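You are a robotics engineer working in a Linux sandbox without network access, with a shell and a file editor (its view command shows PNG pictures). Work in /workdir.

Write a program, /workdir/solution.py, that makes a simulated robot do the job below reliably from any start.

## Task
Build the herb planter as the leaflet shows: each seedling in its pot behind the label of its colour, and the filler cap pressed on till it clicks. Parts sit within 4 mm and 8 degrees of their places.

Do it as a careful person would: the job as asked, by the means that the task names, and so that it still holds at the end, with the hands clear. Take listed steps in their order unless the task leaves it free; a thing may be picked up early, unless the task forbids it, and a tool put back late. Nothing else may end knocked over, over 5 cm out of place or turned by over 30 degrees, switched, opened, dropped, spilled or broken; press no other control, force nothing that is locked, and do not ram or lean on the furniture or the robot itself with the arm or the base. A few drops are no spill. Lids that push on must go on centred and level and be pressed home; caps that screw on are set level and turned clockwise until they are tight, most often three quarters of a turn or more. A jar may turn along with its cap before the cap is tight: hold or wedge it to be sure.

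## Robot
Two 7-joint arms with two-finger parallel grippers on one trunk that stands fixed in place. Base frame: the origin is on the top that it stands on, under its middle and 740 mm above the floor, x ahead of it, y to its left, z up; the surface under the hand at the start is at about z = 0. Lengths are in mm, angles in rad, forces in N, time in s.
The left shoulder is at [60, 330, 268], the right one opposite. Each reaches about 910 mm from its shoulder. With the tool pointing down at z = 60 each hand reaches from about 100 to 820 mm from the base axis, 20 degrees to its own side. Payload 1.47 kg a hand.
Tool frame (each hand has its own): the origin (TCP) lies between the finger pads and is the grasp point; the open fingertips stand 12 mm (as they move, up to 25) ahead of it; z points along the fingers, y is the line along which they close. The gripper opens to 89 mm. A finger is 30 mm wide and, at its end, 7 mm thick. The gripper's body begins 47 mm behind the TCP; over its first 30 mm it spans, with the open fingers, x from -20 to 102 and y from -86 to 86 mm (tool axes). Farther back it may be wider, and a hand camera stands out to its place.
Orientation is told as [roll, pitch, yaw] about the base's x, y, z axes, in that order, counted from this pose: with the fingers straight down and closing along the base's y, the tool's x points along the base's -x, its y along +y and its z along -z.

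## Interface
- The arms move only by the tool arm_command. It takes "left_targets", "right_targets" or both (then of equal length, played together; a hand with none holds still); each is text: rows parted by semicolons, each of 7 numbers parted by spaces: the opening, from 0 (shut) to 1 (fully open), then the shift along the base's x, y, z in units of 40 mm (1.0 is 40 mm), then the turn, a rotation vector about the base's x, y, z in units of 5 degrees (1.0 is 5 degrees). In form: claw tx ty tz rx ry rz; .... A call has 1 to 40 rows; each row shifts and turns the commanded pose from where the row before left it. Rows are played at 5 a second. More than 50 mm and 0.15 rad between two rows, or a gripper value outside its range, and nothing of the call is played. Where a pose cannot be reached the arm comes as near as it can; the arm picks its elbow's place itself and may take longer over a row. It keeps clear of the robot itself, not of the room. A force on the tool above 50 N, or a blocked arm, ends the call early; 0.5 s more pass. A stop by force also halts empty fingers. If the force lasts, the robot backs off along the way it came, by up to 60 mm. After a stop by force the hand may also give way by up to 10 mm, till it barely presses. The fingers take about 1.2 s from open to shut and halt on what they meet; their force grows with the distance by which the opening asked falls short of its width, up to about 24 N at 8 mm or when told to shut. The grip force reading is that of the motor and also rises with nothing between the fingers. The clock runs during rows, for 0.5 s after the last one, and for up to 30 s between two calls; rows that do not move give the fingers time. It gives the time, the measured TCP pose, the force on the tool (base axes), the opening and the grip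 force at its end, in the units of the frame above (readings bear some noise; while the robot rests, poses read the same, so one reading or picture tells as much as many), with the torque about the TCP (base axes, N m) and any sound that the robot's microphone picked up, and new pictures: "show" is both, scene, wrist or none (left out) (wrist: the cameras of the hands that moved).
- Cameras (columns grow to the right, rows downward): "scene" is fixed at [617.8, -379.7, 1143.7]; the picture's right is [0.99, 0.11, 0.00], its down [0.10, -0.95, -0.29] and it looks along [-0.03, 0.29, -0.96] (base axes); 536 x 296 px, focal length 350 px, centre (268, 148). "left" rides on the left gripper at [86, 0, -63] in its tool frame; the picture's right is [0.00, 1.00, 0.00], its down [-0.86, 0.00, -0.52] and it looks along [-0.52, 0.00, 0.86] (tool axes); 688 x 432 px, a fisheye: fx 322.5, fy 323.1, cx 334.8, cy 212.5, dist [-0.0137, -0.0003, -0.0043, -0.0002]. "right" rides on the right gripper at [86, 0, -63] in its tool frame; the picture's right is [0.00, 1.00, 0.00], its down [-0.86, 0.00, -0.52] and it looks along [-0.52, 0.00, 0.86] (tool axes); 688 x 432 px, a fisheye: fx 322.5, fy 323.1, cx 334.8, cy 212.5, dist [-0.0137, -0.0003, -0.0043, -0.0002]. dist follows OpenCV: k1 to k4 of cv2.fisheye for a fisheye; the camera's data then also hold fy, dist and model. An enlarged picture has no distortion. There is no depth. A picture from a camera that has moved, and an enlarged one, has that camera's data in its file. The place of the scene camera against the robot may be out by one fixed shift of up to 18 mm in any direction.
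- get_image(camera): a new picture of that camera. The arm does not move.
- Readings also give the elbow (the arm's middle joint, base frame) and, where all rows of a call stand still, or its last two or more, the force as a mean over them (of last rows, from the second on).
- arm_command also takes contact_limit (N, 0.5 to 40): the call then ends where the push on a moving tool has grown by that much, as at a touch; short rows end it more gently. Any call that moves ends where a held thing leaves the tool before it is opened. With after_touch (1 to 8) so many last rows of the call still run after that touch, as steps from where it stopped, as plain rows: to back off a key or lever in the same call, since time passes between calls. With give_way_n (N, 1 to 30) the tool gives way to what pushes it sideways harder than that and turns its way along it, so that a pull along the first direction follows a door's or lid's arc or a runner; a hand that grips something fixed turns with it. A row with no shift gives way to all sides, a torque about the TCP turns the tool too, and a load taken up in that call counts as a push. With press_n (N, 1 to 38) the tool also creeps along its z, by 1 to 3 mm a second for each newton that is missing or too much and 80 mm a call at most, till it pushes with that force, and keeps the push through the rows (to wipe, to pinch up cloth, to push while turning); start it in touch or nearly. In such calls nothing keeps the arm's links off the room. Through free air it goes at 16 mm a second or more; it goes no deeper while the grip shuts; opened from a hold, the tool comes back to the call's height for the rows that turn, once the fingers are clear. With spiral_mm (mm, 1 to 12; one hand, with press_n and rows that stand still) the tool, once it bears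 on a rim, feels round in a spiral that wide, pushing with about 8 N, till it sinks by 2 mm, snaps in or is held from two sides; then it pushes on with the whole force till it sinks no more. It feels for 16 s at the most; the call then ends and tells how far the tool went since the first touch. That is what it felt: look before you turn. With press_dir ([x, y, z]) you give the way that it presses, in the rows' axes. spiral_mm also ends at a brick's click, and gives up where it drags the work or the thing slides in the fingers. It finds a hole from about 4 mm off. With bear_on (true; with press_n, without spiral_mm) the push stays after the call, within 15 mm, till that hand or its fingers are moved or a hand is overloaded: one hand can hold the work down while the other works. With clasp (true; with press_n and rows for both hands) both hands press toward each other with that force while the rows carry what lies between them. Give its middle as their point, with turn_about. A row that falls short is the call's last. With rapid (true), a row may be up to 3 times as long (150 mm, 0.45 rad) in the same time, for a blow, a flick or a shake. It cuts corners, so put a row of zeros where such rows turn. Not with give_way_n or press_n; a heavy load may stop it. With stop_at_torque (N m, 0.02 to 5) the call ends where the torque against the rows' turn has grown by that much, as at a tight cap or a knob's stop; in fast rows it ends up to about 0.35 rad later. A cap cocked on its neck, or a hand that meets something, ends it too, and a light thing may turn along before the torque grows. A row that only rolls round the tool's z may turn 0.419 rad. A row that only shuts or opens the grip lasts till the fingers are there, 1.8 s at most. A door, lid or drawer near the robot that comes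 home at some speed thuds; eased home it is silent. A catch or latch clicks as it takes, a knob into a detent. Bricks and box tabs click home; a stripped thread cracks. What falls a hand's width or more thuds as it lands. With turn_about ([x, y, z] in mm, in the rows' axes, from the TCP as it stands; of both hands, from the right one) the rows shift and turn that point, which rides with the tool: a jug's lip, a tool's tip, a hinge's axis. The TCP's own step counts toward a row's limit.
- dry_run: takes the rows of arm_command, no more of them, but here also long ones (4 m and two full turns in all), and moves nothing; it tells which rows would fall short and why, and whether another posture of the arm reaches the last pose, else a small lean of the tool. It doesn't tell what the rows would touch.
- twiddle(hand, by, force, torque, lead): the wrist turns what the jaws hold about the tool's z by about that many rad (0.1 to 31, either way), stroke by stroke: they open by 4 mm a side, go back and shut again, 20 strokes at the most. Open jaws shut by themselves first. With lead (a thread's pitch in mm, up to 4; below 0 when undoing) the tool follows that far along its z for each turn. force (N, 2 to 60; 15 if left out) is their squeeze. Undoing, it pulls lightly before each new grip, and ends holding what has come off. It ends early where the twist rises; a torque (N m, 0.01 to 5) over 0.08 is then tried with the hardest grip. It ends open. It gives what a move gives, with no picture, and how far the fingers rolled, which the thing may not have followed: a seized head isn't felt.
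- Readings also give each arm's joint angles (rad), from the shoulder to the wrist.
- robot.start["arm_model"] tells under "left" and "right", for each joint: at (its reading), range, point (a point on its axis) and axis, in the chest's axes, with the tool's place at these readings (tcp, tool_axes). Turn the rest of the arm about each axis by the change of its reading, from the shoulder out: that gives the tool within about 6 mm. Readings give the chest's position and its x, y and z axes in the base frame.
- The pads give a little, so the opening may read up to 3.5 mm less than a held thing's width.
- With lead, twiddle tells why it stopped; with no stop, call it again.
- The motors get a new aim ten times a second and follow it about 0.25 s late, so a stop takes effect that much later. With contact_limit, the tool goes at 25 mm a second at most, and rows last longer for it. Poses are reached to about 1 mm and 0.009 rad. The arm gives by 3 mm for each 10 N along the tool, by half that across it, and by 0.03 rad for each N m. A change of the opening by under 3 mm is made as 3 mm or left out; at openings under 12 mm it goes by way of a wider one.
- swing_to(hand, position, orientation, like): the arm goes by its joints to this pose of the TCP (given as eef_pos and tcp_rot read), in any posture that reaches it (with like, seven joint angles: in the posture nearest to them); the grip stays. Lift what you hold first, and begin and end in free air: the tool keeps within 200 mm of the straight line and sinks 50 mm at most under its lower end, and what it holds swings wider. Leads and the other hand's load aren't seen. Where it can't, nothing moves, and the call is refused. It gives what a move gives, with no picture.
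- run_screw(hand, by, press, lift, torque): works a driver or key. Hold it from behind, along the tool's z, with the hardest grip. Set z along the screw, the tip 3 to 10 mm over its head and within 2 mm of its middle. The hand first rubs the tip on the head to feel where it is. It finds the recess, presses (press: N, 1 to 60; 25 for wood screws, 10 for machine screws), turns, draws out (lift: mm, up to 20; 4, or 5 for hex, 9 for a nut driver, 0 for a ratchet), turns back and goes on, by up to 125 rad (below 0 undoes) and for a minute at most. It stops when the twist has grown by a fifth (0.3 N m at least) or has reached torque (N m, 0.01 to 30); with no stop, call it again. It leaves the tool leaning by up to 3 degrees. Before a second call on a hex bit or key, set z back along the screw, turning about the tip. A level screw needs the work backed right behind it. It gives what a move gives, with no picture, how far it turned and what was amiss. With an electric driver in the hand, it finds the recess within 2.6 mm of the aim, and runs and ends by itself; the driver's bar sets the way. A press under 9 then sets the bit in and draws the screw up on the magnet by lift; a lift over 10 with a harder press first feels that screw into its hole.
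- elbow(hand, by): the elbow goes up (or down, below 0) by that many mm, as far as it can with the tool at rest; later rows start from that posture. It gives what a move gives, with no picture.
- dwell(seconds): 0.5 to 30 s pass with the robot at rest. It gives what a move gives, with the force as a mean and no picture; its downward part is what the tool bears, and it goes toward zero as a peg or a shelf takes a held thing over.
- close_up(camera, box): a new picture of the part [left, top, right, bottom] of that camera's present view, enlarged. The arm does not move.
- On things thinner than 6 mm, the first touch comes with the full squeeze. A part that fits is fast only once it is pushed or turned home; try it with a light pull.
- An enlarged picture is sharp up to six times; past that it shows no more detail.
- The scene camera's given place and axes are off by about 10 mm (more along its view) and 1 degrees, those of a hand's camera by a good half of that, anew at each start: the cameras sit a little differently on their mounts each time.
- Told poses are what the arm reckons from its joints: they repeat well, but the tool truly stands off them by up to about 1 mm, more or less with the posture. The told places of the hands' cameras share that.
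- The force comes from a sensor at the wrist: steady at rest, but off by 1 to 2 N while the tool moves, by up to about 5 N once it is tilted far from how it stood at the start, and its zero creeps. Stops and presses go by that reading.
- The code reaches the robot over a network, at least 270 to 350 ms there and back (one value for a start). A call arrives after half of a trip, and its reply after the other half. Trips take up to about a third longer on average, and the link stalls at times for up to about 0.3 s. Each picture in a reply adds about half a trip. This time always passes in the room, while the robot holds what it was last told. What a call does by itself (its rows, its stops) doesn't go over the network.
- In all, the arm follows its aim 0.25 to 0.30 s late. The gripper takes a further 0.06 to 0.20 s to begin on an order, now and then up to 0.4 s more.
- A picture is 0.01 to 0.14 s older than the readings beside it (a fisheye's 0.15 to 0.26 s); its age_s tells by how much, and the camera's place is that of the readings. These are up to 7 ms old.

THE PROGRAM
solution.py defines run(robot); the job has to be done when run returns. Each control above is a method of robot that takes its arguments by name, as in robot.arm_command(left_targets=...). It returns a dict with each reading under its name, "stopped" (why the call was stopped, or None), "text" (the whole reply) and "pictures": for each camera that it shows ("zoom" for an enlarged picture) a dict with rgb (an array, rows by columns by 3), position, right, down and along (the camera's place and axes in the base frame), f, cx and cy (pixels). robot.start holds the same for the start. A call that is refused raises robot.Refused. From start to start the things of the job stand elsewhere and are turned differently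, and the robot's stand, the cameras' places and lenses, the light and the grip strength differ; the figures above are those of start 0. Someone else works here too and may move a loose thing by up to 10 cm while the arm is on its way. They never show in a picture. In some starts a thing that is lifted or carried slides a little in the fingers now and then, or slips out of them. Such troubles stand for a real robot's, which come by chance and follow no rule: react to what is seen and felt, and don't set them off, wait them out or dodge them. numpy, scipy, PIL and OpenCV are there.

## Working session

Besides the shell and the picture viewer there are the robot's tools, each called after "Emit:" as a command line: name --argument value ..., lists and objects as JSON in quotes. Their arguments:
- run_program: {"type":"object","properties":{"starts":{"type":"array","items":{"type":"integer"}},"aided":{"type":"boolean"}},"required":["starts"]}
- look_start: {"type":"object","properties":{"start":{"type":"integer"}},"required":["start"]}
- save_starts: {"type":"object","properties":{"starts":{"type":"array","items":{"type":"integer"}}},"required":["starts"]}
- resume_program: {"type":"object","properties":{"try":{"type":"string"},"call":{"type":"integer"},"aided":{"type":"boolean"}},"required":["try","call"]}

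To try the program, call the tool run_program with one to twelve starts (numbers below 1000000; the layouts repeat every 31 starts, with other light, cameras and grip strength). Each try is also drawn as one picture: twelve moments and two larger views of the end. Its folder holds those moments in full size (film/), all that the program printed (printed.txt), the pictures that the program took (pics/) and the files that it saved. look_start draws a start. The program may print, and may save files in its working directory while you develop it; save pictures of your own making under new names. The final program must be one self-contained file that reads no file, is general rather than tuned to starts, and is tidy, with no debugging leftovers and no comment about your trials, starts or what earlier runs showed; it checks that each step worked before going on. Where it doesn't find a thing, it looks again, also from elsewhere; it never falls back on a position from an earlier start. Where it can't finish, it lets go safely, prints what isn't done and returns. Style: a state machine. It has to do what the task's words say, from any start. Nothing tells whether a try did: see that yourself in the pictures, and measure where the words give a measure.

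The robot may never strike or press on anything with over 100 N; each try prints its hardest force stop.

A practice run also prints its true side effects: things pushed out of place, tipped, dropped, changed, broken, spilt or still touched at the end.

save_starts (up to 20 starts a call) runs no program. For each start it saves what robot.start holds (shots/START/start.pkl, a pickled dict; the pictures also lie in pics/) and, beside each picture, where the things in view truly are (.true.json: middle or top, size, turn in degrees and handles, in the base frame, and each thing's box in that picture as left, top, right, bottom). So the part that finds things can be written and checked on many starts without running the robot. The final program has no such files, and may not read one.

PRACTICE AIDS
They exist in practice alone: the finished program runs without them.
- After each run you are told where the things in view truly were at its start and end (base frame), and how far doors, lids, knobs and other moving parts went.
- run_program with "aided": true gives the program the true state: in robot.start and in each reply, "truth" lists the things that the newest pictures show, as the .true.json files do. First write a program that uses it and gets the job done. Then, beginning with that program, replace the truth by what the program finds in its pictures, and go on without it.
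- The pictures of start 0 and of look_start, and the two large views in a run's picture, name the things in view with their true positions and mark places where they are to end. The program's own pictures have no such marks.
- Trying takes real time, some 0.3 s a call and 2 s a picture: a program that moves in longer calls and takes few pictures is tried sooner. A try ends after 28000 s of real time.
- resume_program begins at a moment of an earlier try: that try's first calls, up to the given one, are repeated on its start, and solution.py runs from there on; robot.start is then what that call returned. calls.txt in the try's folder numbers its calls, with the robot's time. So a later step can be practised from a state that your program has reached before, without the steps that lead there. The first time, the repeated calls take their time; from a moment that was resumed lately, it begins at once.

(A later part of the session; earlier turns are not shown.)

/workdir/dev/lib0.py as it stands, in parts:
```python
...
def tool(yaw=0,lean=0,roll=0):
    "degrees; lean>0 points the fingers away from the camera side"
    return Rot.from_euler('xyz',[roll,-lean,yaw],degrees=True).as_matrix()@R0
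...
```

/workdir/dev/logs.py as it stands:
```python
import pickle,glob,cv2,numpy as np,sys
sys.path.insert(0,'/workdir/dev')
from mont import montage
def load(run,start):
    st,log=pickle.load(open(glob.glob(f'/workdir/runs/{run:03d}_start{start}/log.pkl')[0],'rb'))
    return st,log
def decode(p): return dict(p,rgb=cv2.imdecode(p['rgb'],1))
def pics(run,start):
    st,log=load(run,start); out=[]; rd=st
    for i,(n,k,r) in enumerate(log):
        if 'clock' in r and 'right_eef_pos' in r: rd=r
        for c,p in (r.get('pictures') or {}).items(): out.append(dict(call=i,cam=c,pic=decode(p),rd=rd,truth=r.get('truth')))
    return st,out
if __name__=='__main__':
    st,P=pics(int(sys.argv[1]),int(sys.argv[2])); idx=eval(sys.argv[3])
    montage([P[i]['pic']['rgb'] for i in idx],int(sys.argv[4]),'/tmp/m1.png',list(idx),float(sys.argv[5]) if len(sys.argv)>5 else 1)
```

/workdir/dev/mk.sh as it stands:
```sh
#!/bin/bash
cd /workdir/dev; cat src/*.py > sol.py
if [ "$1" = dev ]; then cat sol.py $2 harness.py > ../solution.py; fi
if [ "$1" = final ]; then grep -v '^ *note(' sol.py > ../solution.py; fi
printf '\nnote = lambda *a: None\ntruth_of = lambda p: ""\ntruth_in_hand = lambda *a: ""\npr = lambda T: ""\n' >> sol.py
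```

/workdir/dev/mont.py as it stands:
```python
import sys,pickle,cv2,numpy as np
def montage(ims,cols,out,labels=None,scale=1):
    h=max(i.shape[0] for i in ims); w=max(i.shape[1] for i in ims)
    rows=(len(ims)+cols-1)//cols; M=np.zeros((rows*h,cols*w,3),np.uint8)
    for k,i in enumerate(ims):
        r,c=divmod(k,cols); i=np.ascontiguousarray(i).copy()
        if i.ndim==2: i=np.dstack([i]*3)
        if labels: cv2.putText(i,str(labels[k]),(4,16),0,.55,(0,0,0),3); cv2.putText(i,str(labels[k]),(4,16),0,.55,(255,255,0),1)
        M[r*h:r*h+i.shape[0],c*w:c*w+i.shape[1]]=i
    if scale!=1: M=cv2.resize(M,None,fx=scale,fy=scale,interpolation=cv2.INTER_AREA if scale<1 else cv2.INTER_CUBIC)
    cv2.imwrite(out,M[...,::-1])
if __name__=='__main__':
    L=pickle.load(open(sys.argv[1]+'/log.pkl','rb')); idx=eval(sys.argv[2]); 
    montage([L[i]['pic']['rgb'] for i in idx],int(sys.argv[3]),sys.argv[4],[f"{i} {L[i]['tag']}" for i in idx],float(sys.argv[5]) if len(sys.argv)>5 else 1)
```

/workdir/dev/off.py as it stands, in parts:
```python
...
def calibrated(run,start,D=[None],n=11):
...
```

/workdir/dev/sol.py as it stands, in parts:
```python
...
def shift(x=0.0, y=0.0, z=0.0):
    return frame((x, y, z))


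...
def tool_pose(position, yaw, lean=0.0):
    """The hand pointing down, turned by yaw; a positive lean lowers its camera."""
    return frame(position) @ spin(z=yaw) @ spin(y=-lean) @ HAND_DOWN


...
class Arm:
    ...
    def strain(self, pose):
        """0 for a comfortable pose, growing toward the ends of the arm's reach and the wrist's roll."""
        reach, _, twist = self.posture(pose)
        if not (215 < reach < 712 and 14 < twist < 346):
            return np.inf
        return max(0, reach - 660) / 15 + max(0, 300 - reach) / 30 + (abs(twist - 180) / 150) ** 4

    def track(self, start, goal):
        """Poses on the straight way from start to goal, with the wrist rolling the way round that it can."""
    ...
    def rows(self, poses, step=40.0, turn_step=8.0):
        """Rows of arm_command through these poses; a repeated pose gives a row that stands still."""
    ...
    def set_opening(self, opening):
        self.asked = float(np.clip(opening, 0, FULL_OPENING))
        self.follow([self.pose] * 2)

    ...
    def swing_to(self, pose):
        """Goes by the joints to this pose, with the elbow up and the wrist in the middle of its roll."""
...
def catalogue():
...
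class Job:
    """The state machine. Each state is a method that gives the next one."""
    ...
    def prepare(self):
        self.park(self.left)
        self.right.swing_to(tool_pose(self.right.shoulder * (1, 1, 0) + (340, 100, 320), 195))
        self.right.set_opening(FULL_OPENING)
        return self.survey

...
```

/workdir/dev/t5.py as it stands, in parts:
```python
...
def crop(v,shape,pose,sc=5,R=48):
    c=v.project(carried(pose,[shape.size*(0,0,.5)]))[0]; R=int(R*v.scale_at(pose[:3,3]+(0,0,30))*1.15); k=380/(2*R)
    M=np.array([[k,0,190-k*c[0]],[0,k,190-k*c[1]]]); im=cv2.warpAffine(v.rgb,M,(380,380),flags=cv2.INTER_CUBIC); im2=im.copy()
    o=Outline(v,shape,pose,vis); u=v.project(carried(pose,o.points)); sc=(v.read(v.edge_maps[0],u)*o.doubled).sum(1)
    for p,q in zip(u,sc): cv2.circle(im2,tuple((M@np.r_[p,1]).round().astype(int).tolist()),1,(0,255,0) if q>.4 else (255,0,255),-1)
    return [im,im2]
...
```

View /workdir/runs/010_start7/film.png

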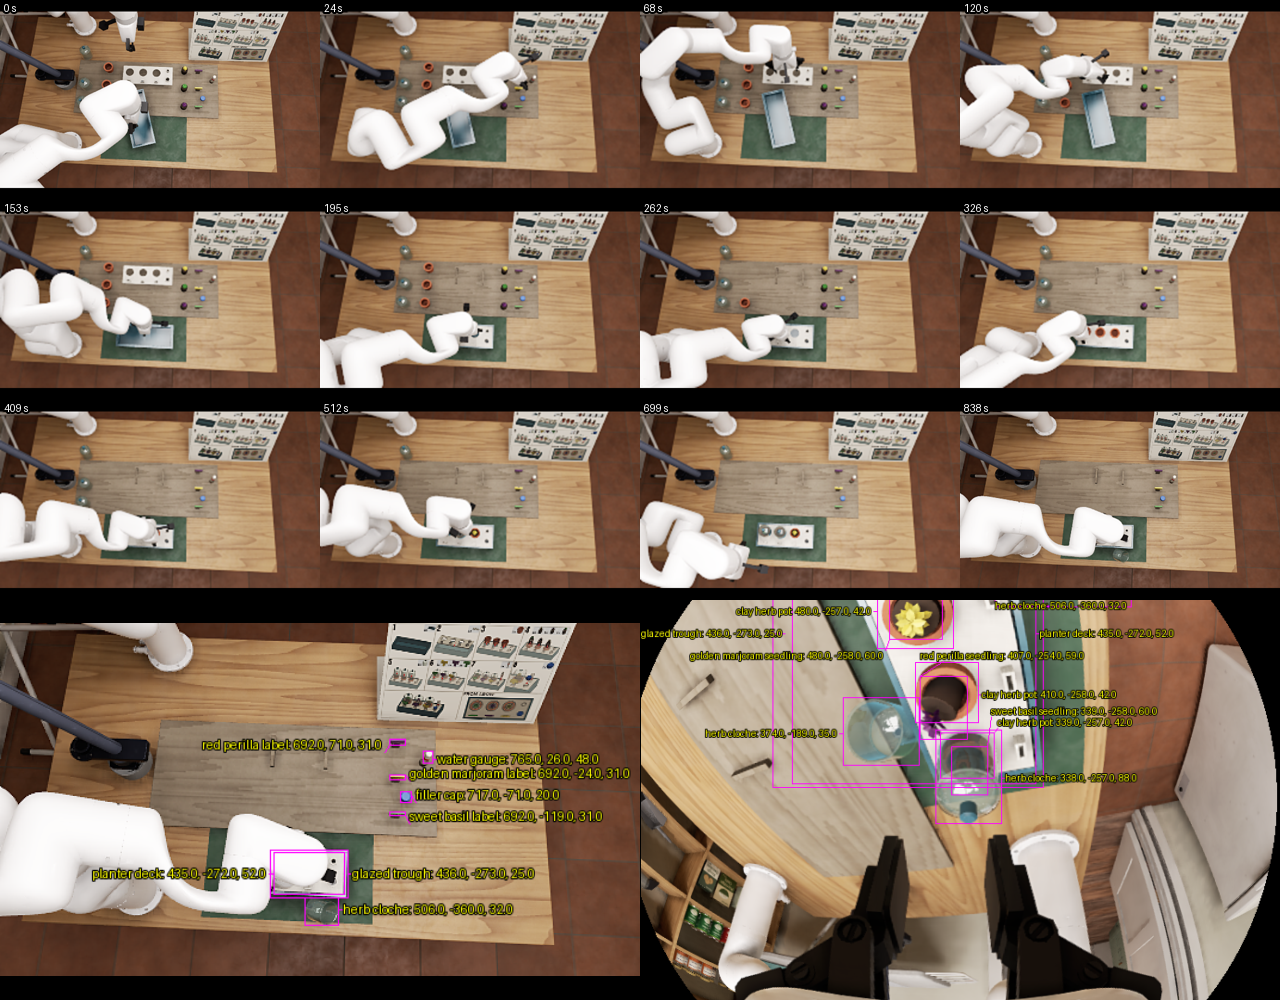

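```bash
cd /workdir/dev; python3 - <<'E'
from logs import *
st,log=load(10,7)
seen=set()
for i in list(range(216,247,5))+list(range(271,362,9)):
    n,k,r=log[i]
    if n=='dry_run': print(i,list(k)[0],r.get('text',r)[:420].replace('\n',' | '))
E
tail -32 ../runs/010_start11/trace.txt | cut -c1-200; grep -v -e planter -e '> ' ../runs/010_start2/trace.txt | cut -c1-180 | awk '/plan green label/{f=1} f' | grep -v 'in hand'
```

```text
216 right_targets right hand would fall short: row 9, 10, 11, 12, 13 (row 9: the arm would meet the robot's body; short by 5.0 mm and 0.0 rad; another posture of the arm reaches the last pose)
221 right_targets right hand would fall short: row 9, 10, 11, 12, 13 (row 9: the arm would meet the other arm; short by 32.0 mm and 0.017 rad; another posture of the arm reaches the last pose)
226 right_targets right hand would fall short: row 9, 10, 11, 12, 13 (row 9: the arm would meet the robot's body; short by 5.0 mm and 0.0 rad; another posture of the arm reaches the last pose)
231 right_targets right hand would fall short: row 10, 11, 12, 13 (row 10: the arm would meet the other arm; short by 30.0 mm and 0.052 rad; another posture of the arm reaches the last pose)
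236 right_targets right hand would fall short: row 9, 10, 11, 12, 13 (row 9: the arm would meet the other arm; short by 4.0 mm and 0.017 rad; another posture of the arm reaches the last pose)
241 right_targets right hand would fall short: row 9, 10, 11, 12, 13 (row 9: the arm would meet the other arm; short by 5.0 mm and 0.017 rad; another posture of the arm reaches the last pose)
246 right_targets every row is in reach
271 right_targets right hand would fall short: row 11, 12, 13 (row 11: the arm would meet the robot's body; short by 28.0 mm and 0.052 rad; another posture of the arm reaches the last pose)
280 right_targets right hand would fall short: row 11, 12, 13, 14 (row 11: the arm would meet the other arm; short by 30.0 mm and 0.052 rad; another posture of the arm reaches the last pose)
289 right_targets right hand would fall short: row 12, 13, 14, 15 (row 12: the arm would meet the other arm; short by 30.0 mm and 0.227 rad; another posture of the arm reaches the last pose)
298 right_targets right hand would fall short: row 10, 11, 12, 13, 14 (row 10: the arm would meet the other arm; short by 6.0 mm and 0.0 rad; another posture of the arm reaches the last pose)
307 right_targets right hand would fall short: row 11, 12, 13, 14 (row 11: the arm would meet the other arm; short by 30.0 mm and 0.052 rad; another posture of the arm reaches the last pose)
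316 right_targets right hand would fall short: row 11, 12, 13, 14 (row 11: the arm would meet the other arm; short by 31.0 mm and 0.035 rad; another posture of the arm reaches the last pose)
325 right_targets right hand would fall short: row 17, 18, 19, 20 (row 17: the arm would meet the other arm; short by 30.0 mm and 0.209 rad; another posture of the arm reaches the last pose)
334 right_targets right hand would fall short: row 21, 22, 23, 24, 25, 26, 27 (row 21: the arm would meet the other arm; short by 26.0 mm and 0.07 rad; another posture of the arm reaches the last pose)
343 right_targets right hand would fall short: row 21, 22, 23, 24 (row 21: the arm would meet the other arm; short by 25.0 mm and 0.052 rad; another posture of the arm reaches the last pose)
352 right_targets right hand would fall short: row 20, 21, 22, 23, 24 (row 20: the arm would meet the other arm; short by 14.0 mm and 0.035 rad; another posture of the arm reaches the last pose)
[414  838s p139] > carry
[415  840s p139] > align
[416  840s p140] in hand still E0.55 C0.89 best E0.79 C0.91 (-2.8 0.0 0.3) r(-0.1 5.2 -0.0) w 26.0 28.4 TRUE-est [ 1.5  0.4 -0.8] tilt 4/3
[416  840s p140] SLID
[416  840s p140] planter (422.9 -281.1 39.3) r(3.0 -0.1 0.0) E0.69 C0.82
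[416  840s p140] miss [-0.26  1.48 -7.8 ] askew 5.5
[418  842s p141] in hand still E0.61 C0.90 best E0.77 C0.91 (-1.8 -0.0 -0.1) r(-0.1 4.0 -0.0) w 26.0 27.6 TRUE-est [ 1.9 -0.5 -0.6] tilt 3/3
[418  842s p141] SLID
[418  842s p141] planter (422.8 -279.5 38.4) r(3.5 -0.1 -0.2) E0.68 C0.69
[418  842s p141] miss [-0.34  1.71 -1.83] askew 4.2
[420  845s p142] in hand still E0.60 C0.90 best E0.76 C0.92 (-1.4 -0.0 -0.2) r(-0.1 3.3 -0.0) w 26.0 28.1 TRUE-est [ 2.  -0.6 -1. ] tilt 2/3
[420  845s p142] SLID
[420  845s p142] planter (423.4 -278.4 38.0) r(3.1 -0.8 0.2) E0.54 C0.71
[420  845s p142] miss [-0.44  2.58  1.22] askew 2.8
[422  847s p143] in hand still E0.65 C0.92 best E0.72 C0.93 (-1.0 -0.0 -0.3) r(-0.1 2.6 -0.0) w 26.0 27.9 TRUE-est [ 2.3  0.  -0.8] tilt 3/3
[422  847s p143] planter (422.9 -278.2 38.4) r(2.5 -1.4 0.6) E0.58 C0.65
[422  847s p143] miss [0.17 2.27 1.96] askew 1.0
[423  850s p143] > insert
[424  852s p143] descend 15.4 left 9.9 F [ 0.6 -0.6 -1.2] stopped in row 6 (right hand): the force on the tool changed by as muc None
[425  860s p143] spiral [-0.26 -5.36  0.33] [ 0.1 -0.8  0.2] stopped in row 5 (right hand): it sank and bears again, or is held from two sides; the commanded pose is now the measured one 2.967, -3.84]
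[425  860s p143] insert early 0.0 short 0.3
[425  860s p143] > release
[427  864s p143] > check
[428  864s p144] planter (423.0 -282.2 37.5) r(2.3 -1.2 -0.4) E0.66 C0.92
[428  864s p144] check (-1.1 0.3 0.5) r(-0.9 0.9 -0.0) E0.80 C0.93 truth [527.0, -306.0, 62.0] yaw -43.0 tilt 0
[428  864s p144] > choose
[428  864s p144] > press
[431  872s p144] descend 12 left 6.5 F [-0.7 -0.3  0.4] stopped in row 6 (right hand): the force on the tool changed by as muc None
[432  874s p144] > inspect
[432  874s p144] > leave
[433  876s p144] The herb planter is built.
[433  876s p144] calls 433 clock 876.2 cpu 99
[302  632s p103] plan green label [ 693. -120.   32.] cost 1.0 w 38 take (693.2 -122.3 63.9) r(0.0 -10.1 89.3) leave (336.2 -322.6 102.1) r(0.1 -10.2 90.3) [0] 17
[304  639s p104] look (693.0 -118.1 9.4) r(-1.5 0.4 -179.7) E0.55 C0.83 truth [692.0, -119.0, 31.0] yaw 0.0 tilt 0
[306  642s p105] look (693.0 -116.6 9.6) r(-2.0 0.5 179.3) E0.62 C0.81 truth [692.0, -119.0, 31.0] yaw 0.0 tilt 0
[306  642s p105] both (693.0 -117.9 10.8) r(-2.7 0.4 179.6)
[308  647s p105] descend 27.0 left -0.3 F [0.8 0.  0.1]  None
[309  649s p105] shut 38.1 27.5 F [0.7 0.2 0. ] off [-0.04  0.91 -0.1 ]
[310  649s p106] held (-1.0 0.2 0.1) r(0.1 -0.0 -0.0) E0.35 C0.59 TRUE-est [0.4 1.4 0.7] tilt 0/3
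[313  657s p107] travel [ 336.16 -321.97  129.74] top 195.22067287681762 off 2.188141807899577 None [-46.9, -351.1, 545.1]
[314  657s p108] miss [-0.24 -0.51 -8.84] askew 0.4
[316  659s p109] miss [ 0.21 -0.52 -0.12] askew 0.5
[318  664s p109] descend 21.5 left 16.0 F [0.4 0.2 0.7] stopped in row 6 (right hand): the force on the tool changed by as muc None
[319  670s p109] spiral [-3.02  0.59 -0.55] [0.8 0.7 0.6] stopped in row 5 (right hand): it sank and bears again, or is held from two sides; the commanded pose is now the measured 
[319  670s p109] insert early 0.0 short -0.5
[322  674s p110] check (-0.1 -2.7 -1.4) r(0.7 0.5 -0.1) E0.66 C0.76 truth [333.0, -318.0, 69.0] yaw 0.0 tilt 4
[323  674s p110] plan purple label [693.  70.  30.] cost 3.7 w 38 take (693.3 62.9 64.0) r(-0.0 -29.9 91.5) leave (403.8 -326.6 103.4) r(-0.2 -29.8 90.2) [0] 4
[324  681s p110] travel [693.3   62.89 148.95] top 170.930089075468 off 2.2994764312367275 None [307.1, -222.9, 396.2]
[325  681s p111] look (693.0 73.4 8.8) r(2.3 0.1 0.0) E0.60 C0.75 truth [692.0, 71.0, 31.0] yaw 0.0 tilt 0
[327  683s p112] look (693.5 74.6 10.0) r(3.0 -1.0 -0.6) E0.56 C0.62 truth [692.0, 71.0, 31.0] yaw 0.0 tilt 0
[327  683s p112] both (693.5 72.6 11.1) r(3.9 -0.9 -0.6)
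[329  688s p112] descend 27.3 left 0.2 F [ 1.5  0.  -0.3]  None
[330  690s p112] shut 38.1 27.4 F [ 1.5 -0.1 -0.1] off [-0.29  0.36  0.38]
[331  690s p113] held (-0.5 0.4 0.0) r(-0.3 0.1 0.3) E0.26 C0.25 TRUE-est [0.9 1.8 0.7] tilt 1/4
[335  699s p115] miss [ 0.85  0.51 -8.92] askew 0.4
[337  701s p116] miss [-0.41 -0.17 -0.01] askew 0.5
[339  706s p116] descend 21.9 left 16.6 F [ 1.3 -0.2  0.3] stopped in row 6 (right hand): the force on the tool changed by as muc None
[340  714s p116] spiral [ 1.57 -2.79 -0.47] [ 1.  -0.1  0.3] stopped in row 5 (right hand): it sank and bears again, or is held from two sides; the commanded pose is now the measur
[340  714s p116] insert early 0.0 short -0.5
[343  718s p117] check (-0.0 -4.7 -2.3) r(-10.5 -0.2 -0.2) E0.58 C0.86 truth [405.0, -323.0, 68.0] yaw 0.0 tilt 22
[346  725s p118] check (0.2 -1.5 -2.6) r(-5.7 -0.6 -1.0) E0.48 C0.89 truth [405.0, -323.0, 68.0] yaw 0.0 tilt 22
[347  725s p118] plan yellow label [693. -26.  31.] cost 1.8 w 38 take (692.9 -32.1 65.6) r(-0.1 -28.8 90.1) leave (475.4 -326.5 103.0) r(0.1 -30.0 90.2) [0] 13
[349  732s p119] look (693.2 -22.1 9.4) r(-1.6 0.3 179.9) E0.61 C0.59 truth [692.0, -24.0, 31.0] yaw 0.0 tilt 0
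[351  735s p120] look (692.8 -20.9 10.1) r(-2.6 0.4 179.5) E0.60 C0.40 truth [692.0, -24.0, 31.0] yaw 0.0 tilt 0
[351  735s p120] both (692.9 -22.2 10.8) r(-3.2 0.2 179.8)
[353  740s p120] descend 27.6 left -0.2 F [ 1.5 -0.3  0. ]  None
[354  741s p120] shut 38.1 28.1 F [ 1.5 -0.5  0.2] off [-0.62  1.07 -0.17]
[355  741s p121] held (-0.9 0.2 0.2) r(-0.0 -0.2 0.0) E0.39 C0.34 TRUE-est [0.9 0.8 0.3] tilt 0/3
[359  749s p123] miss [ 0.27  0.1  -7.84] askew 0.4
[361  752s p124] miss [-0.12  0.37 -0.35] askew 0.4
[363  756s p124] descend 21.8 left 16.0 F [ 1.3 -0.4  0.6] stopped in row 6 (right hand): the force on the tool changed by as muc None
[364  762s p124] spiral [-2.61  3.79 -0.36] [ 1.3 -0.8  0.5] stopped in row 5 (right hand): it sank and bears again, or is held from two sides; the commanded pose is now the measur
[364  762s p124] insert early 0.0 short -0.4
[367  766s p125] check (0.1 -3.0 -1.0) r(0.4 0.3 -0.6) E0.72 C0.71 truth [473.0, -316.0, 69.0] yaw 0.0 tilt 4
[368  766s p125] plan gauge [766.  25.  48.] cost 1.9 w 15 take (758.1 22.7 93.0) r(-0.7 30.4 -165.3) leave (525.1 -256.4 103.9) r(0.3 30.2 -164.6) [0] 57
[369  775s p125] travel [758.13  22.73 178.51] top 178.5081429245692 off 2.024545715835048 None [293.9, -235.1, 425.9]
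[370  775s p126] look (768.2 24.3 9.7) r(-0.4 -1.9 -0.0) E0.62 C0.53 truth [765.0, 26.0, 48.0] yaw 0.0 tilt 0
[372  777s p127] look (766.7 23.9 9.7) r(-0.9 -0.9 -0.1) E0.64 C0.67 truth [765.0, 26.0, 48.0] yaw 0.0 tilt 0
[372  777s p127] both (766.4 23.2 9.5) r(-1.4 -0.7 -0.1)
[374  783s p127] descend 35.5 left 0.1 F [ 0.8 -0.8  0.8]  None
[375  784s p127] shut 14.7 27.5 F [ 0.5 -0.4  0.9] off [-1.22  0.36  0.33]
[376  784s p128] held (-0.1 0.3 -0.3) r(0.2 0.0 0.1) E0.46 C0.66 TRUE-est [-0.3 -1.8 -0.8] tilt 0/2
[379  792s p129] travel [ 524.64 -256.56  158.2 ] top 158.20180934534616 off 2.18185035889596 None [72.8, -311.1, 565.0]
[380  792s p130] miss [  0.93  -0.61 -10.43] askew 0.2
[382  795s p131] miss [0.03 0.29 0.54] askew 0.4
[384  803s p131] descend 47.0 left 1.2 F [ 0.9 -0.5  2.2]  None
[384  803s p131] insert early 0.0 short -1.3
[387  807s p132] search deck 1 []
[387  807s p132] check (0.3 -0.5 0.7) r(-0.6 -0.1 0.0) E0.64 C0.43 truth [532.0, -254.0, 58.0] yaw 2.0 tilt 0
[388  807s p132] plan cap [766. -75.  20.] cost 1.6 w 26 take (762.0 -77.5 48.0) r(0.0 19.9 -150.0) leave (531.6 -307.3 90.9) r(0.2 19.4 -104.6) [0] 46
[390  814s p133] look (765.3 -75.2 10.7) r(-0.4 0.6 -0.0) E0.77 C0.95 truth [765.0, -74.0, 20.0] yaw 0.0 tilt 0
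[392  817s p134] look (765.4 -75.5 10.4) r(-0.7 0.8 -0.0) E0.75 C0.96 truth [765.0, -74.0, 20.0] yaw 0.0 tilt 0
[392  817s p134] both (765.3 -75.5 10.4) r(-0.8 0.8 -0.0)
[394  822s p134] descend 23.0 left 0.3 F [ 0.8 -0.5  0.4]  None
[395  824s p134] shut 25.5 28.1 F [ 0.5 -0.5  0.4] off [-0.67  0.45 -0.1 ]
[396  824s p135] held (-0.5 0.3 -0.4) r(0.0 0.2 0.0) E0.69 C0.95 TRUE-est [ 0.5 -1.2 -0. ] tilt 0/1
[400  831s p137] miss [ 0.31 -0.22 -8.97] askew 0.2
[402  833s p138] miss [ 0.17 -0.26  0.35] askew 0.5
[404  838s p138] descend 15.1 left 5.5 F [ 0.6 -0.3  0.5] stopped in row 8 (right hand): the force on the tool changed by as muc None
[405  849s p138] spiral [-0.93 -3.91 -1.35] [ 0.3 -2.3  1.1] stopped in row 5 (right hand): it sank and bears again, or is held from two sides; the commanded pose is now the measur
[405  849s p138] insert early 0.0 short -1.4
[408  853s p139] check (-0.7 0.2 -1.0) r(-0.7 1.7 -0.0) E0.73 C0.93 truth [533.0, -306.0, 63.0] yaw 46.0 tilt 0
[411  863s p139] descend 12 left 5.4 F [0.3 0.1 0.9] stopped in row 7 (right hand): the force on the tool changed by as muc None
[412  865s p139] press 10 [ 0.81 -0.62  1.5 ] [-2.2 -0.3  8.9] []
[413  867s p139] press 18 [ 1.01 -0.62  1.3 ] [-6.8 -1.2 18.2] []
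[414  869s p139] press 26 [ 1.61 -0.52  0.3 ] [-9.1 -1.7 24.4] ['snap']
[416  873s p139] calls 416 clock 873.1 cpu 113
```

```bash
cd /workdir/dev; cat > x_probe.py <<'E'


def run(robot):
    import json
    job = Job(robot); R, L = job.right, job.left
    job.prepare()
    out = {}
    def probe(tag, places):
        for pos, leans in places:
            for lean in leans:
                line = ''
                for yaw in range(90, 451, 20):
                    take = tool_pose(pos, yaw, lean)
                    if R.strain(take) == np.inf: line += ' '; continue
                    poses = [R.pose] + R.track(R.pose, shift(z=100) @ take) + [take]
                    t = robot.dry_run(right_targets='; '.join(R.rows(poses[::2] + poses[-2:], 1000, 170)))['text']
                    line += '.' if 'every row' in t else 'A' if 'other arm' in t else 'B' if "robot's body" in t else 'S' if 'itself' in t else '?'
                    if line[-1] == '?': out[t[:200]] = 1
                print(tag, pos, '%4d' % lean, '|' + line + '|')
    R.swing_to(tool_pose((280, 40, 230), 215))
    P = [((95, 155, 100), (0, 20)), ((86, 224, 45), (0, 20, 45, -20)), ((60, 180, 100), (0, 20)), ((30, 110, 100), (0, 20))]
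    print('yaw 90..450 step 20', L.reading['left_elbow'])
    probe('A', P)
    L.swing_to(tool_pose((430, 440, 340), 195)); print(L.reading['left_elbow'], L.reading['left_joint angles'])
    probe('B', P)
    print(list(out)[:4])
E
./mk.sh dev x_probe.py
```

```text
(no output)
```

Emit:
run_program --starts '[14]'

```text
start 14: the program ran to its end; ended at 137 s after 337 calls; force stops 0; side effects: none; picture: runs/011_start14/film.png
truly, at the start (base frame, mm): glazed trough middle [430.0, -96.0, 35.0], turned 0.0 degrees; planter deck middle [430.0, 41.0, 32.0], turned 0.0 degrees; clay herb pot middle [225.0, 71.0, 30.0], turned 0.0 degrees; sweet basil seedling middle [620.0, -24.0, 44.0], turned 0.0 degrees; sweet basil label middle [692.0, -119.0, 31.0], turned 0.0 degrees; herb cloche middle [86.0, 224.0, 28.0], turned 114.0 degrees; clay herb pot middle [225.0, -24.0, 30.0], turned 0.0 degrees; red perilla seedling middle [620.0, -119.0, 44.0], turned 0.0 degrees; red perilla label middle [692.0, 71.0, 31.0], turned 0.0 degrees; herb cloche middle [115.0, -24.0, 50.0], turned 0.0 degrees; clay herb pot middle [225.0, -119.0, 30.0], turned 0.0 degrees; golden marjoram seedling middle [621.0, 85.0, 44.0], turned 71.0 degrees; golden marjoram label middle [692.0, -24.0, 31.0], turned 0.0 degrees; herb cloche middle [115.0, -119.0, 50.0], turned 0.0 degrees; water gauge middle [765.0, 26.0, 48.0], turned 0.0 degrees; filler cap middle [749.0, -75.0, 20.0], turned -171.0 degrees
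truly, at the end (base frame, mm): glazed trough middle [430.0, -96.0, 35.0], turned 0.0 degrees; planter deck middle [430.0, 41.0, 32.0], turned 0.0 degrees; clay herb pot middle [225.0, 71.0, 30.0], turned 0.0 degrees; sweet basil seedling middle [620.0, -24.0, 44.0], turned 0.0 degrees; sweet basil label middle [692.0, -119.0, 31.0], turned 0.0 degrees; herb cloche middle [86.0, 224.0, 28.0], turned 114.0 degrees; clay herb pot middle [225.0, -24.0, 30.0], turned 0.0 degrees; red perilla seedling middle [620.0, -119.0, 44.0], turned 0.0 degrees; red perilla label middle [692.0, 71.0, 31.0], turned 0.0 degrees; herb cloche middle [115.0, -24.0, 50.0], turned 0.0 degrees; clay herb pot middle [225.0, -119.0, 30.0], turned 0.0 degrees; golden marjoram seedling middle [621.0, 85.0, 44.0], turned 71.0 degrees; golden marjoram label middle [692.0, -24.0, 31.0], turned 0.0 degrees; herb cloche middle [115.0, -119.0, 50.0], turned 0.0 degrees; water gauge middle [765.0, 26.0, 48.0], turned 0.0 degrees; filler cap middle [749.0, -75.0, 20.0], turned -171.0 degrees
yaw 90..450 step 20 [-102.0, 292.9, 515.1]
A (95, 155, 100)    0 | AAAAAAAAAAAAAAAAA |
A (95, 155, 100)   20 | ...AAAAAAAAAAAAAA |
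A (86, 224, 45)    0 | AAAAAAAAAAAAAAAAA |
A (86, 224, 45)   20 | AAAAAAAAAAAAAAAAA |
A (86, 224, 45)   45 | AAAAAA    AAAAAAA |
A (86, 224, 45)  -20 | AAAAAAAAAAAAAAAAA |
A (60, 180, 100)    0 | AAAAAAAAAAAAAAAAA |
A (60, 180, 100)   20 | AAAAAAAAAAAAAAAAA |
A (30, 110, 100)    0 | ...A..AAAAAAAA.BB |
A (30, 110, 100)   20 | ...AAAAAAAAAABBBB |
[21.9, 318.9, 563.0] [-0.286, -0.311, -0.002, 2.039, -0.002, 1.417, -0.03]
B (95, 155, 100)    0 | AAAAAAAAAAAAAAAAA |
B (95, 155, 100)   20 | ...AAAAAAAAAAAAAA |
B (86, 224, 45)    0 | AAAAAAAAAAAAAAAAA |
B (86, 224, 45)   20 | AAAAAAAAAAAAAAAAA |
B (86, 224, 45)   45 | AAAAAA    AAAAAAA |
B (86, 224, 45)  -20 | AAAAAAAAAAAAAAAAA |
B (60, 180, 100)    0 | AAAAAAAAAAAAAAAAA |
B (60, 180, 100)   20 | AAAAAAAAAAAAAAAAA |
B (30, 110, 100)    0 | ......AAAAAA...BB |
B (30, 110, 100)   20 | ......AAAAAAABBBB |
[]
calls 337 clock 74.7 cpu 1
```

```bash
cd /workdir; python3 - <<'E'
import json,glob
std={'trough':[(430,-96)],'deck':[(430,41)],'pot':[(225,71),(225,-24),(225,-119)],'cloche':[(115,-24),(115,-119),(115,71)],'seedling':[(620,-24),(620,-119),(620,71)],'label':[(692,-119),(692,71),(692,-24)],'gauge':[(765,26)],'cap':[(765,-74)]}
for n in range(20):
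    T={}
    for f in glob.glob(f'shots/{n}/**/*.true.json',recursive=True):
        d=json.load(open(f)); d=d if isinstance(d,list) else d.get('things',d)
        for t in d: T[(t['name'],tuple(t['centre']))]=t
    out=[]
    for t in T.values():
        k=[k for k in std if k in t['name']]
        if k and not any(abs(t['centre'][0]-a)<1 and abs(t['centre'][1]-b)<1 for a,b in std[k[0]]): out.append('%s%s y%d t%d'%(k[0],tuple(int(c) for c in t['centre']),t['yaw'],t['tilt']))
    print(n,len(T),'; '.join(out))
E
```

```text
0 16 trough(418, -192, 33) y99 t3; cloche(148, 98, 50) y40 t0
1 16 trough(383, -182, 34) y-110 t4; pot(226, 85, 30) y-40 t0; cloche(101, 153, 45) y-169 t11
2 16 cloche(114, 116, 50) y-66 t0; cloche(58, -200, 40) y-10 t0
3 16 seedling(603, -14, 44) y-27 t0; cloche(138, 101, 50) y4 t0; cap(779, -73, 20) y-54 t0
4 16 trough(416, -184, 34) y-83 t4; cloche(75, 152, 45) y83 t11; seedling(635, 86, 44) y-165 t0
5 16 trough(378, -171, 34) y84 t4; cloche(59, 154, 44) y46 t11; seedling(607, 75, 44) y-156 t0; cloche(171, -216, 40) y0 t0
6 16 cloche(140, 65, 50) y153 t0; cloche(155, 154, 45) y-2 t11; cap(741, -83, 20) y83 t0
7 16 trough(398, -188, 33) y-74 t3; cloche(95, 155, 44) y-78 t11; cap(717, -71, 20) y7 t0
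8 16 trough(405, -156, 35) y45 t0; cloche(103, 151, 40) y-75 t0; cloche(130, 49, 50) y-100 t0; seedling(638, 74, 44) y170 t0; cloche(122, -202, 40) y122 t0; cap(745, -70, 20) y-105 t0
9 16 trough(392, -203, 33) y-113 t3; cloche(140, 74, 50) y-75 t0; seedling(623, 90, 44) y-171 t0; cloche(99, -207, 40) y154 t0
10 16 trough(417, -199, 33) y97 t3; seedling(638, -18, 44) y0 t0; cloche(133, 116, 50) y-94 t0; seedling(638, 89, 44) y106 t0
11 16 cloche(147, 118, 50) y-30 t0; cloche(118, -216, 40) y-52 t0
12 16 cloche(59, 148, 45) y173 t11; seedling(628, 85, 44) y-97 t0; cap(753, -76, 20) y99 t0
13 16 trough(434, -173, 34) y73 t4; cloche(126, 105, 50) y98 t0; cloche(165, -210, 40) y165 t0
14 16 cloche(86, 224, 28) y114 t90; seedling(621, 85, 44) y71 t0; cap(749, -75, 20) y-171 t0
15 16 seedling(630, -25, 44) y-111 t0; cloche(134, 88, 50) y-27 t0; seedling(618, 86, 44) y100 t0; cloche(93, -206, 40) y-134 t0
16 16 trough(417, -218, 32) y124 t3; cloche(74, 142, 45) y94 t13; seedling(618, 79, 44) y29 t0; cloche(153, -217, 40) y-70 t0
17 16 trough(434, -92, 35) y0 t0; deck(434, 45, 32) y0 t0; pot(229, 75, 30) y0 t0; seedling(624, -20, 44) y0 t0; label(696, -116, 31) y0 t0; cloche(119, 75, 50) y0 t0; pot(229, -20, 30) y0 t0; seedling(624, -115, 44) y0 t0; label(696, 74, 31) y0 t0; cloche(119, -20, 50) y0 t0; pot(229, -115, 30) y0 t0; seedling(606, 79, 44) y11 t0; label(696, -21, 31) y0 t0; cloche(119, -115, 50) y0 t0; gauge(769, 29, 48) y0 t0; cap(769, -71, 20) y0 t0
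18 16 cloche(80, 148, 45) y114 t12; cloche(113, 49, 50) y57 t0; cloche(115, -205, 40) y-162 t0
19 16 trough(367, -214, 32) y96 t3; cloche(122, 98, 50) y41 t0; seedling(637, 86, 44) y-134 t0; cloche(142, -218, 40) y108 t0
```

```bash
cd /workdir/dev; cat > x_probe.py <<'E'


def run(robot):
    job = Job(robot); R, L = job.right, job.left
    job.prepare()
    print(R.shoulder, L.shoulder)
    def one(A, take, up):
        if A.strain(take) == np.inf: return ' '
        poses = [A.pose] + A.track(A.pose, shift(z=up) @ take) + [take]
        t = robot.dry_run(**{A.side + '_targets': '; '.join(A.rows(poses[::2] + poses[-2:], 1000, 170))})['text']
        return '.' if 'every row' in t else 'A' if 'other arm' in t else 'B' if "robot's body" in t else 'S' if 'itself' in t else '?'
    R.swing_to(tool_pose((280, 40, 230), 215))
    base = L.shoulder[:2]
    print('distance from left base 90..230 step 10, along bearing -80')
    for opening in (72, 34):
        R.set_opening(opening)
        for yaw, lean, z in ((100, 45, 35), (100, 60, 35), (100, 25, 35), (100, 0, 100), (100, 15, 100), (100, 30, 100), (280, -30, 100), (280, -45, 35), (190, 0, 100), (145, 20, 100)):
            if opening == 72 and z == 100: continue
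            print(opening, yaw, lean, z, ''.join(one(R, tool_pose((*(base + d * np.array([np.cos(-1.4), np.sin(-1.4)])), z), yaw, lean), 85) for d in range(90, 231, 10)))
    print('yaw 90..450 step 20')
    for pos in ((59, 160, 98), (20, 150, 98), (40, 70, 98), (58, -200, 90), (20, -120, 98), (30, -230, 90)):
        for lean in (0, 25, 45, -25, -45):
            print(pos, '%4d' % lean, '|' + ''.join(one(R, tool_pose(pos, yaw, lean), 85) for yaw in range(90, 451, 20)) + '|')
E
./mk.sh dev x_probe.py
```

```text
(no output)
```

Emit:
run_program --starts '[14]' --aided true

```text
start 14: the program ran to its end; ended at 222 s after 556 calls; force stops 0; side effects: none; picture: runs/012_start14/film.png
truly, at the start (base frame, mm): glazed trough middle [430.0, -96.0, 35.0], turned 0.0 degrees; planter deck middle [430.0, 41.0, 32.0], turned 0.0 degrees; clay herb pot middle [225.0, 71.0, 30.0], turned 0.0 degrees; sweet basil seedling middle [620.0, -24.0, 44.0], turned 0.0 degrees; sweet basil label middle [692.0, -119.0, 31.0], turned 0.0 degrees; herb cloche middle [86.0, 224.0, 28.0], turned 114.0 degrees; clay herb pot middle [225.0, -24.0, 30.0], turned 0.0 degrees; red perilla seedling middle [620.0, -119.0, 44.0], turned 0.0 degrees; red perilla label middle [692.0, 71.0, 31.0], turned 0.0 degrees; herb cloche middle [115.0, -24.0, 50.0], turned 0.0 degrees; clay herb pot middle [225.0, -119.0, 30.0], turned 0.0 degrees; golden marjoram seedling middle [621.0, 85.0, 44.0], turned 71.0 degrees; golden marjoram label middle [692.0, -24.0, 31.0], turned 0.0 degrees; herb cloche middle [115.0, -119.0, 50.0], turned 0.0 degrees; water gauge middle [765.0, 26.0, 48.0], turned 0.0 degrees; filler cap middle [749.0, -75.0, 20.0], turned -171.0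 degrees
truly, at the end (base frame, mm): glazed trough middle [430.0, -96.0, 35.0], turned 0.0 degrees; planter deck middle [430.0, 41.0, 32.0], turned 0.0 degrees; clay herb pot middle [225.0, 71.0, 30.0], turned 0.0 degrees; sweet basil seedling middle [620.0, -24.0, 44.0], turned 0.0 degrees; sweet basil label middle [692.0, -119.0, 31.0], turned 0.0 degrees; herb cloche middle [86.0, 224.0, 28.0], turned 114.0 degrees; clay herb pot middle [225.0, -24.0, 30.0], turned 0.0 degrees; red perilla seedling middle [620.0, -119.0, 44.0], turned 0.0 degrees; red perilla label middle [692.0, 71.0, 31.0], turned 0.0 degrees; herb cloche middle [115.0, -24.0, 50.0], turned 0.0 degrees; clay herb pot middle [225.0, -119.0, 30.0], turned 0.0 degrees; golden marjoram seedling middle [621.0, 85.0, 44.0], turned 71.0 degrees; golden marjoram label middle [692.0, -24.0, 31.0], turned 0.0 degrees; herb cloche middle [115.0, -119.0, 50.0], turned 0.0 degrees; water gauge middle [765.0, 26.0, 48.0], turned 0.0 degrees; filler cap middle [749.0, -75.0, 20.0], turned -171.0 degrees
[  60. -330.  268.] [ 60. 330. 268.]
distance from left base 90..230 step 10, along bearing -80
72 100 45 35 A..............
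72 100 60 35 B..............
72 100 25 35 AAAAA..........
72 280 -45 35 AAAAAAA........
34 100 45 35 A..............
34 100 60 35 B..............
34 100 25 35 AAAAA..........
34 100 0 100            ....
34 100 15 100     AAAAA......
34 100 30 100 AAAAAA.........
34 280 -30 100 AAAAAAAAAAA....
34 280 -45 35 AAAAAAA........
34 190 0 100 AAAAAAAAAAA....
34 145 20 100 AAAAAAAA.......
yaw 90..450 step 20
(59, 160, 98)    0 | AAAAAAAAAAAAAAAAA |
(59, 160, 98)   25 | ...AAAAAAAAAAAAA. |
(59, 160, 98)   45 | ....AAAAAAAAAAAAA |
(59, 160, 98)  -25 | AAAAAAAAAAAAAAAAA |
(59, 160, 98)  -45 | AAAA.BBB..A.AAAAA |
(20, 150, 98)    0 | AAAAAAAAAAAAAAAAA |
(20, 150, 98)   25 | ...AAAAAAAAAAAAA. |
(20, 150, 98)   45 | ....AAAAAAAAAAAAA |
(20, 150, 98)  -25 |  AAA.BAAAAAAAAAAA |
(20, 150, 98)  -45 |  AA.BBBBB....AAAA |
(40, 70, 98)    0 | ..............BBB |
(40, 70, 98)   25 | .B.....AAA.BBBBBB |
(40, 70, 98)   45 | BB....AAAAAABBBBB |
(40, 70, 98)  -25 |  ABBBBBB..B.....A |
(40, 70, 98)  -45 |  ABBBBBB BB....AA |
(58, -200, 90)    0 |                   |
(58, -200, 90)   25 |      .......      |
(58, -200, 90)   45 |     .....B...     |
(58, -200, 90)  -25 |  ..           ..  |
(58, -200, 90)  -45 |  ...         ...  |
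(20, -120, 98)    0 |  ........B....... |
(20, -120, 98)   25 |    .....BBBBBB.   |
(20, -120, 98)   45 |    .....BBBBBBB   |
(20, -120, 98)  -25 |  B....      ..... |
(20, -120, 98)  -45 |  BB...      ..... |
(30, -230, 90)    0 |                   |
(30, -230, 90)   25 |        ...B       |
(30, -230, 90)   45 |      BBB.BBBBB    |
(30, -230, 90)  -25 |                 B |
(30, -230, 90)  -45 |   BBB         BB  |
calls 556 clock 37.4 cpu 2
```

```bash
cd /workdir/dev; ./mk.sh; cat > t6.py <<'E'
from off import *
from t5 import crop
K=catalogue()
if __name__=='__main__':
    arms,V,m=calibrated(10,11); ims=[]
    for name,k,P in(('green label',89,shift(692,-119,10)),('green label',90,shift(692,-119,10)),('purple label',96,shift(692,71,10)),('purple label',97,shift(692,71,10)),('green label',92,None),('green label',94,None)):
        S=K[name].shape; v=V[k]
        if P is None: P=v.tool@inv(V[91].tool)@shift(692,-119,10)
        ims+=crop(v,S,P,R=30)
    montage(ims,4,'/tmp/m1.png')
E
python3 t6.py
```

```text
(no output)
```

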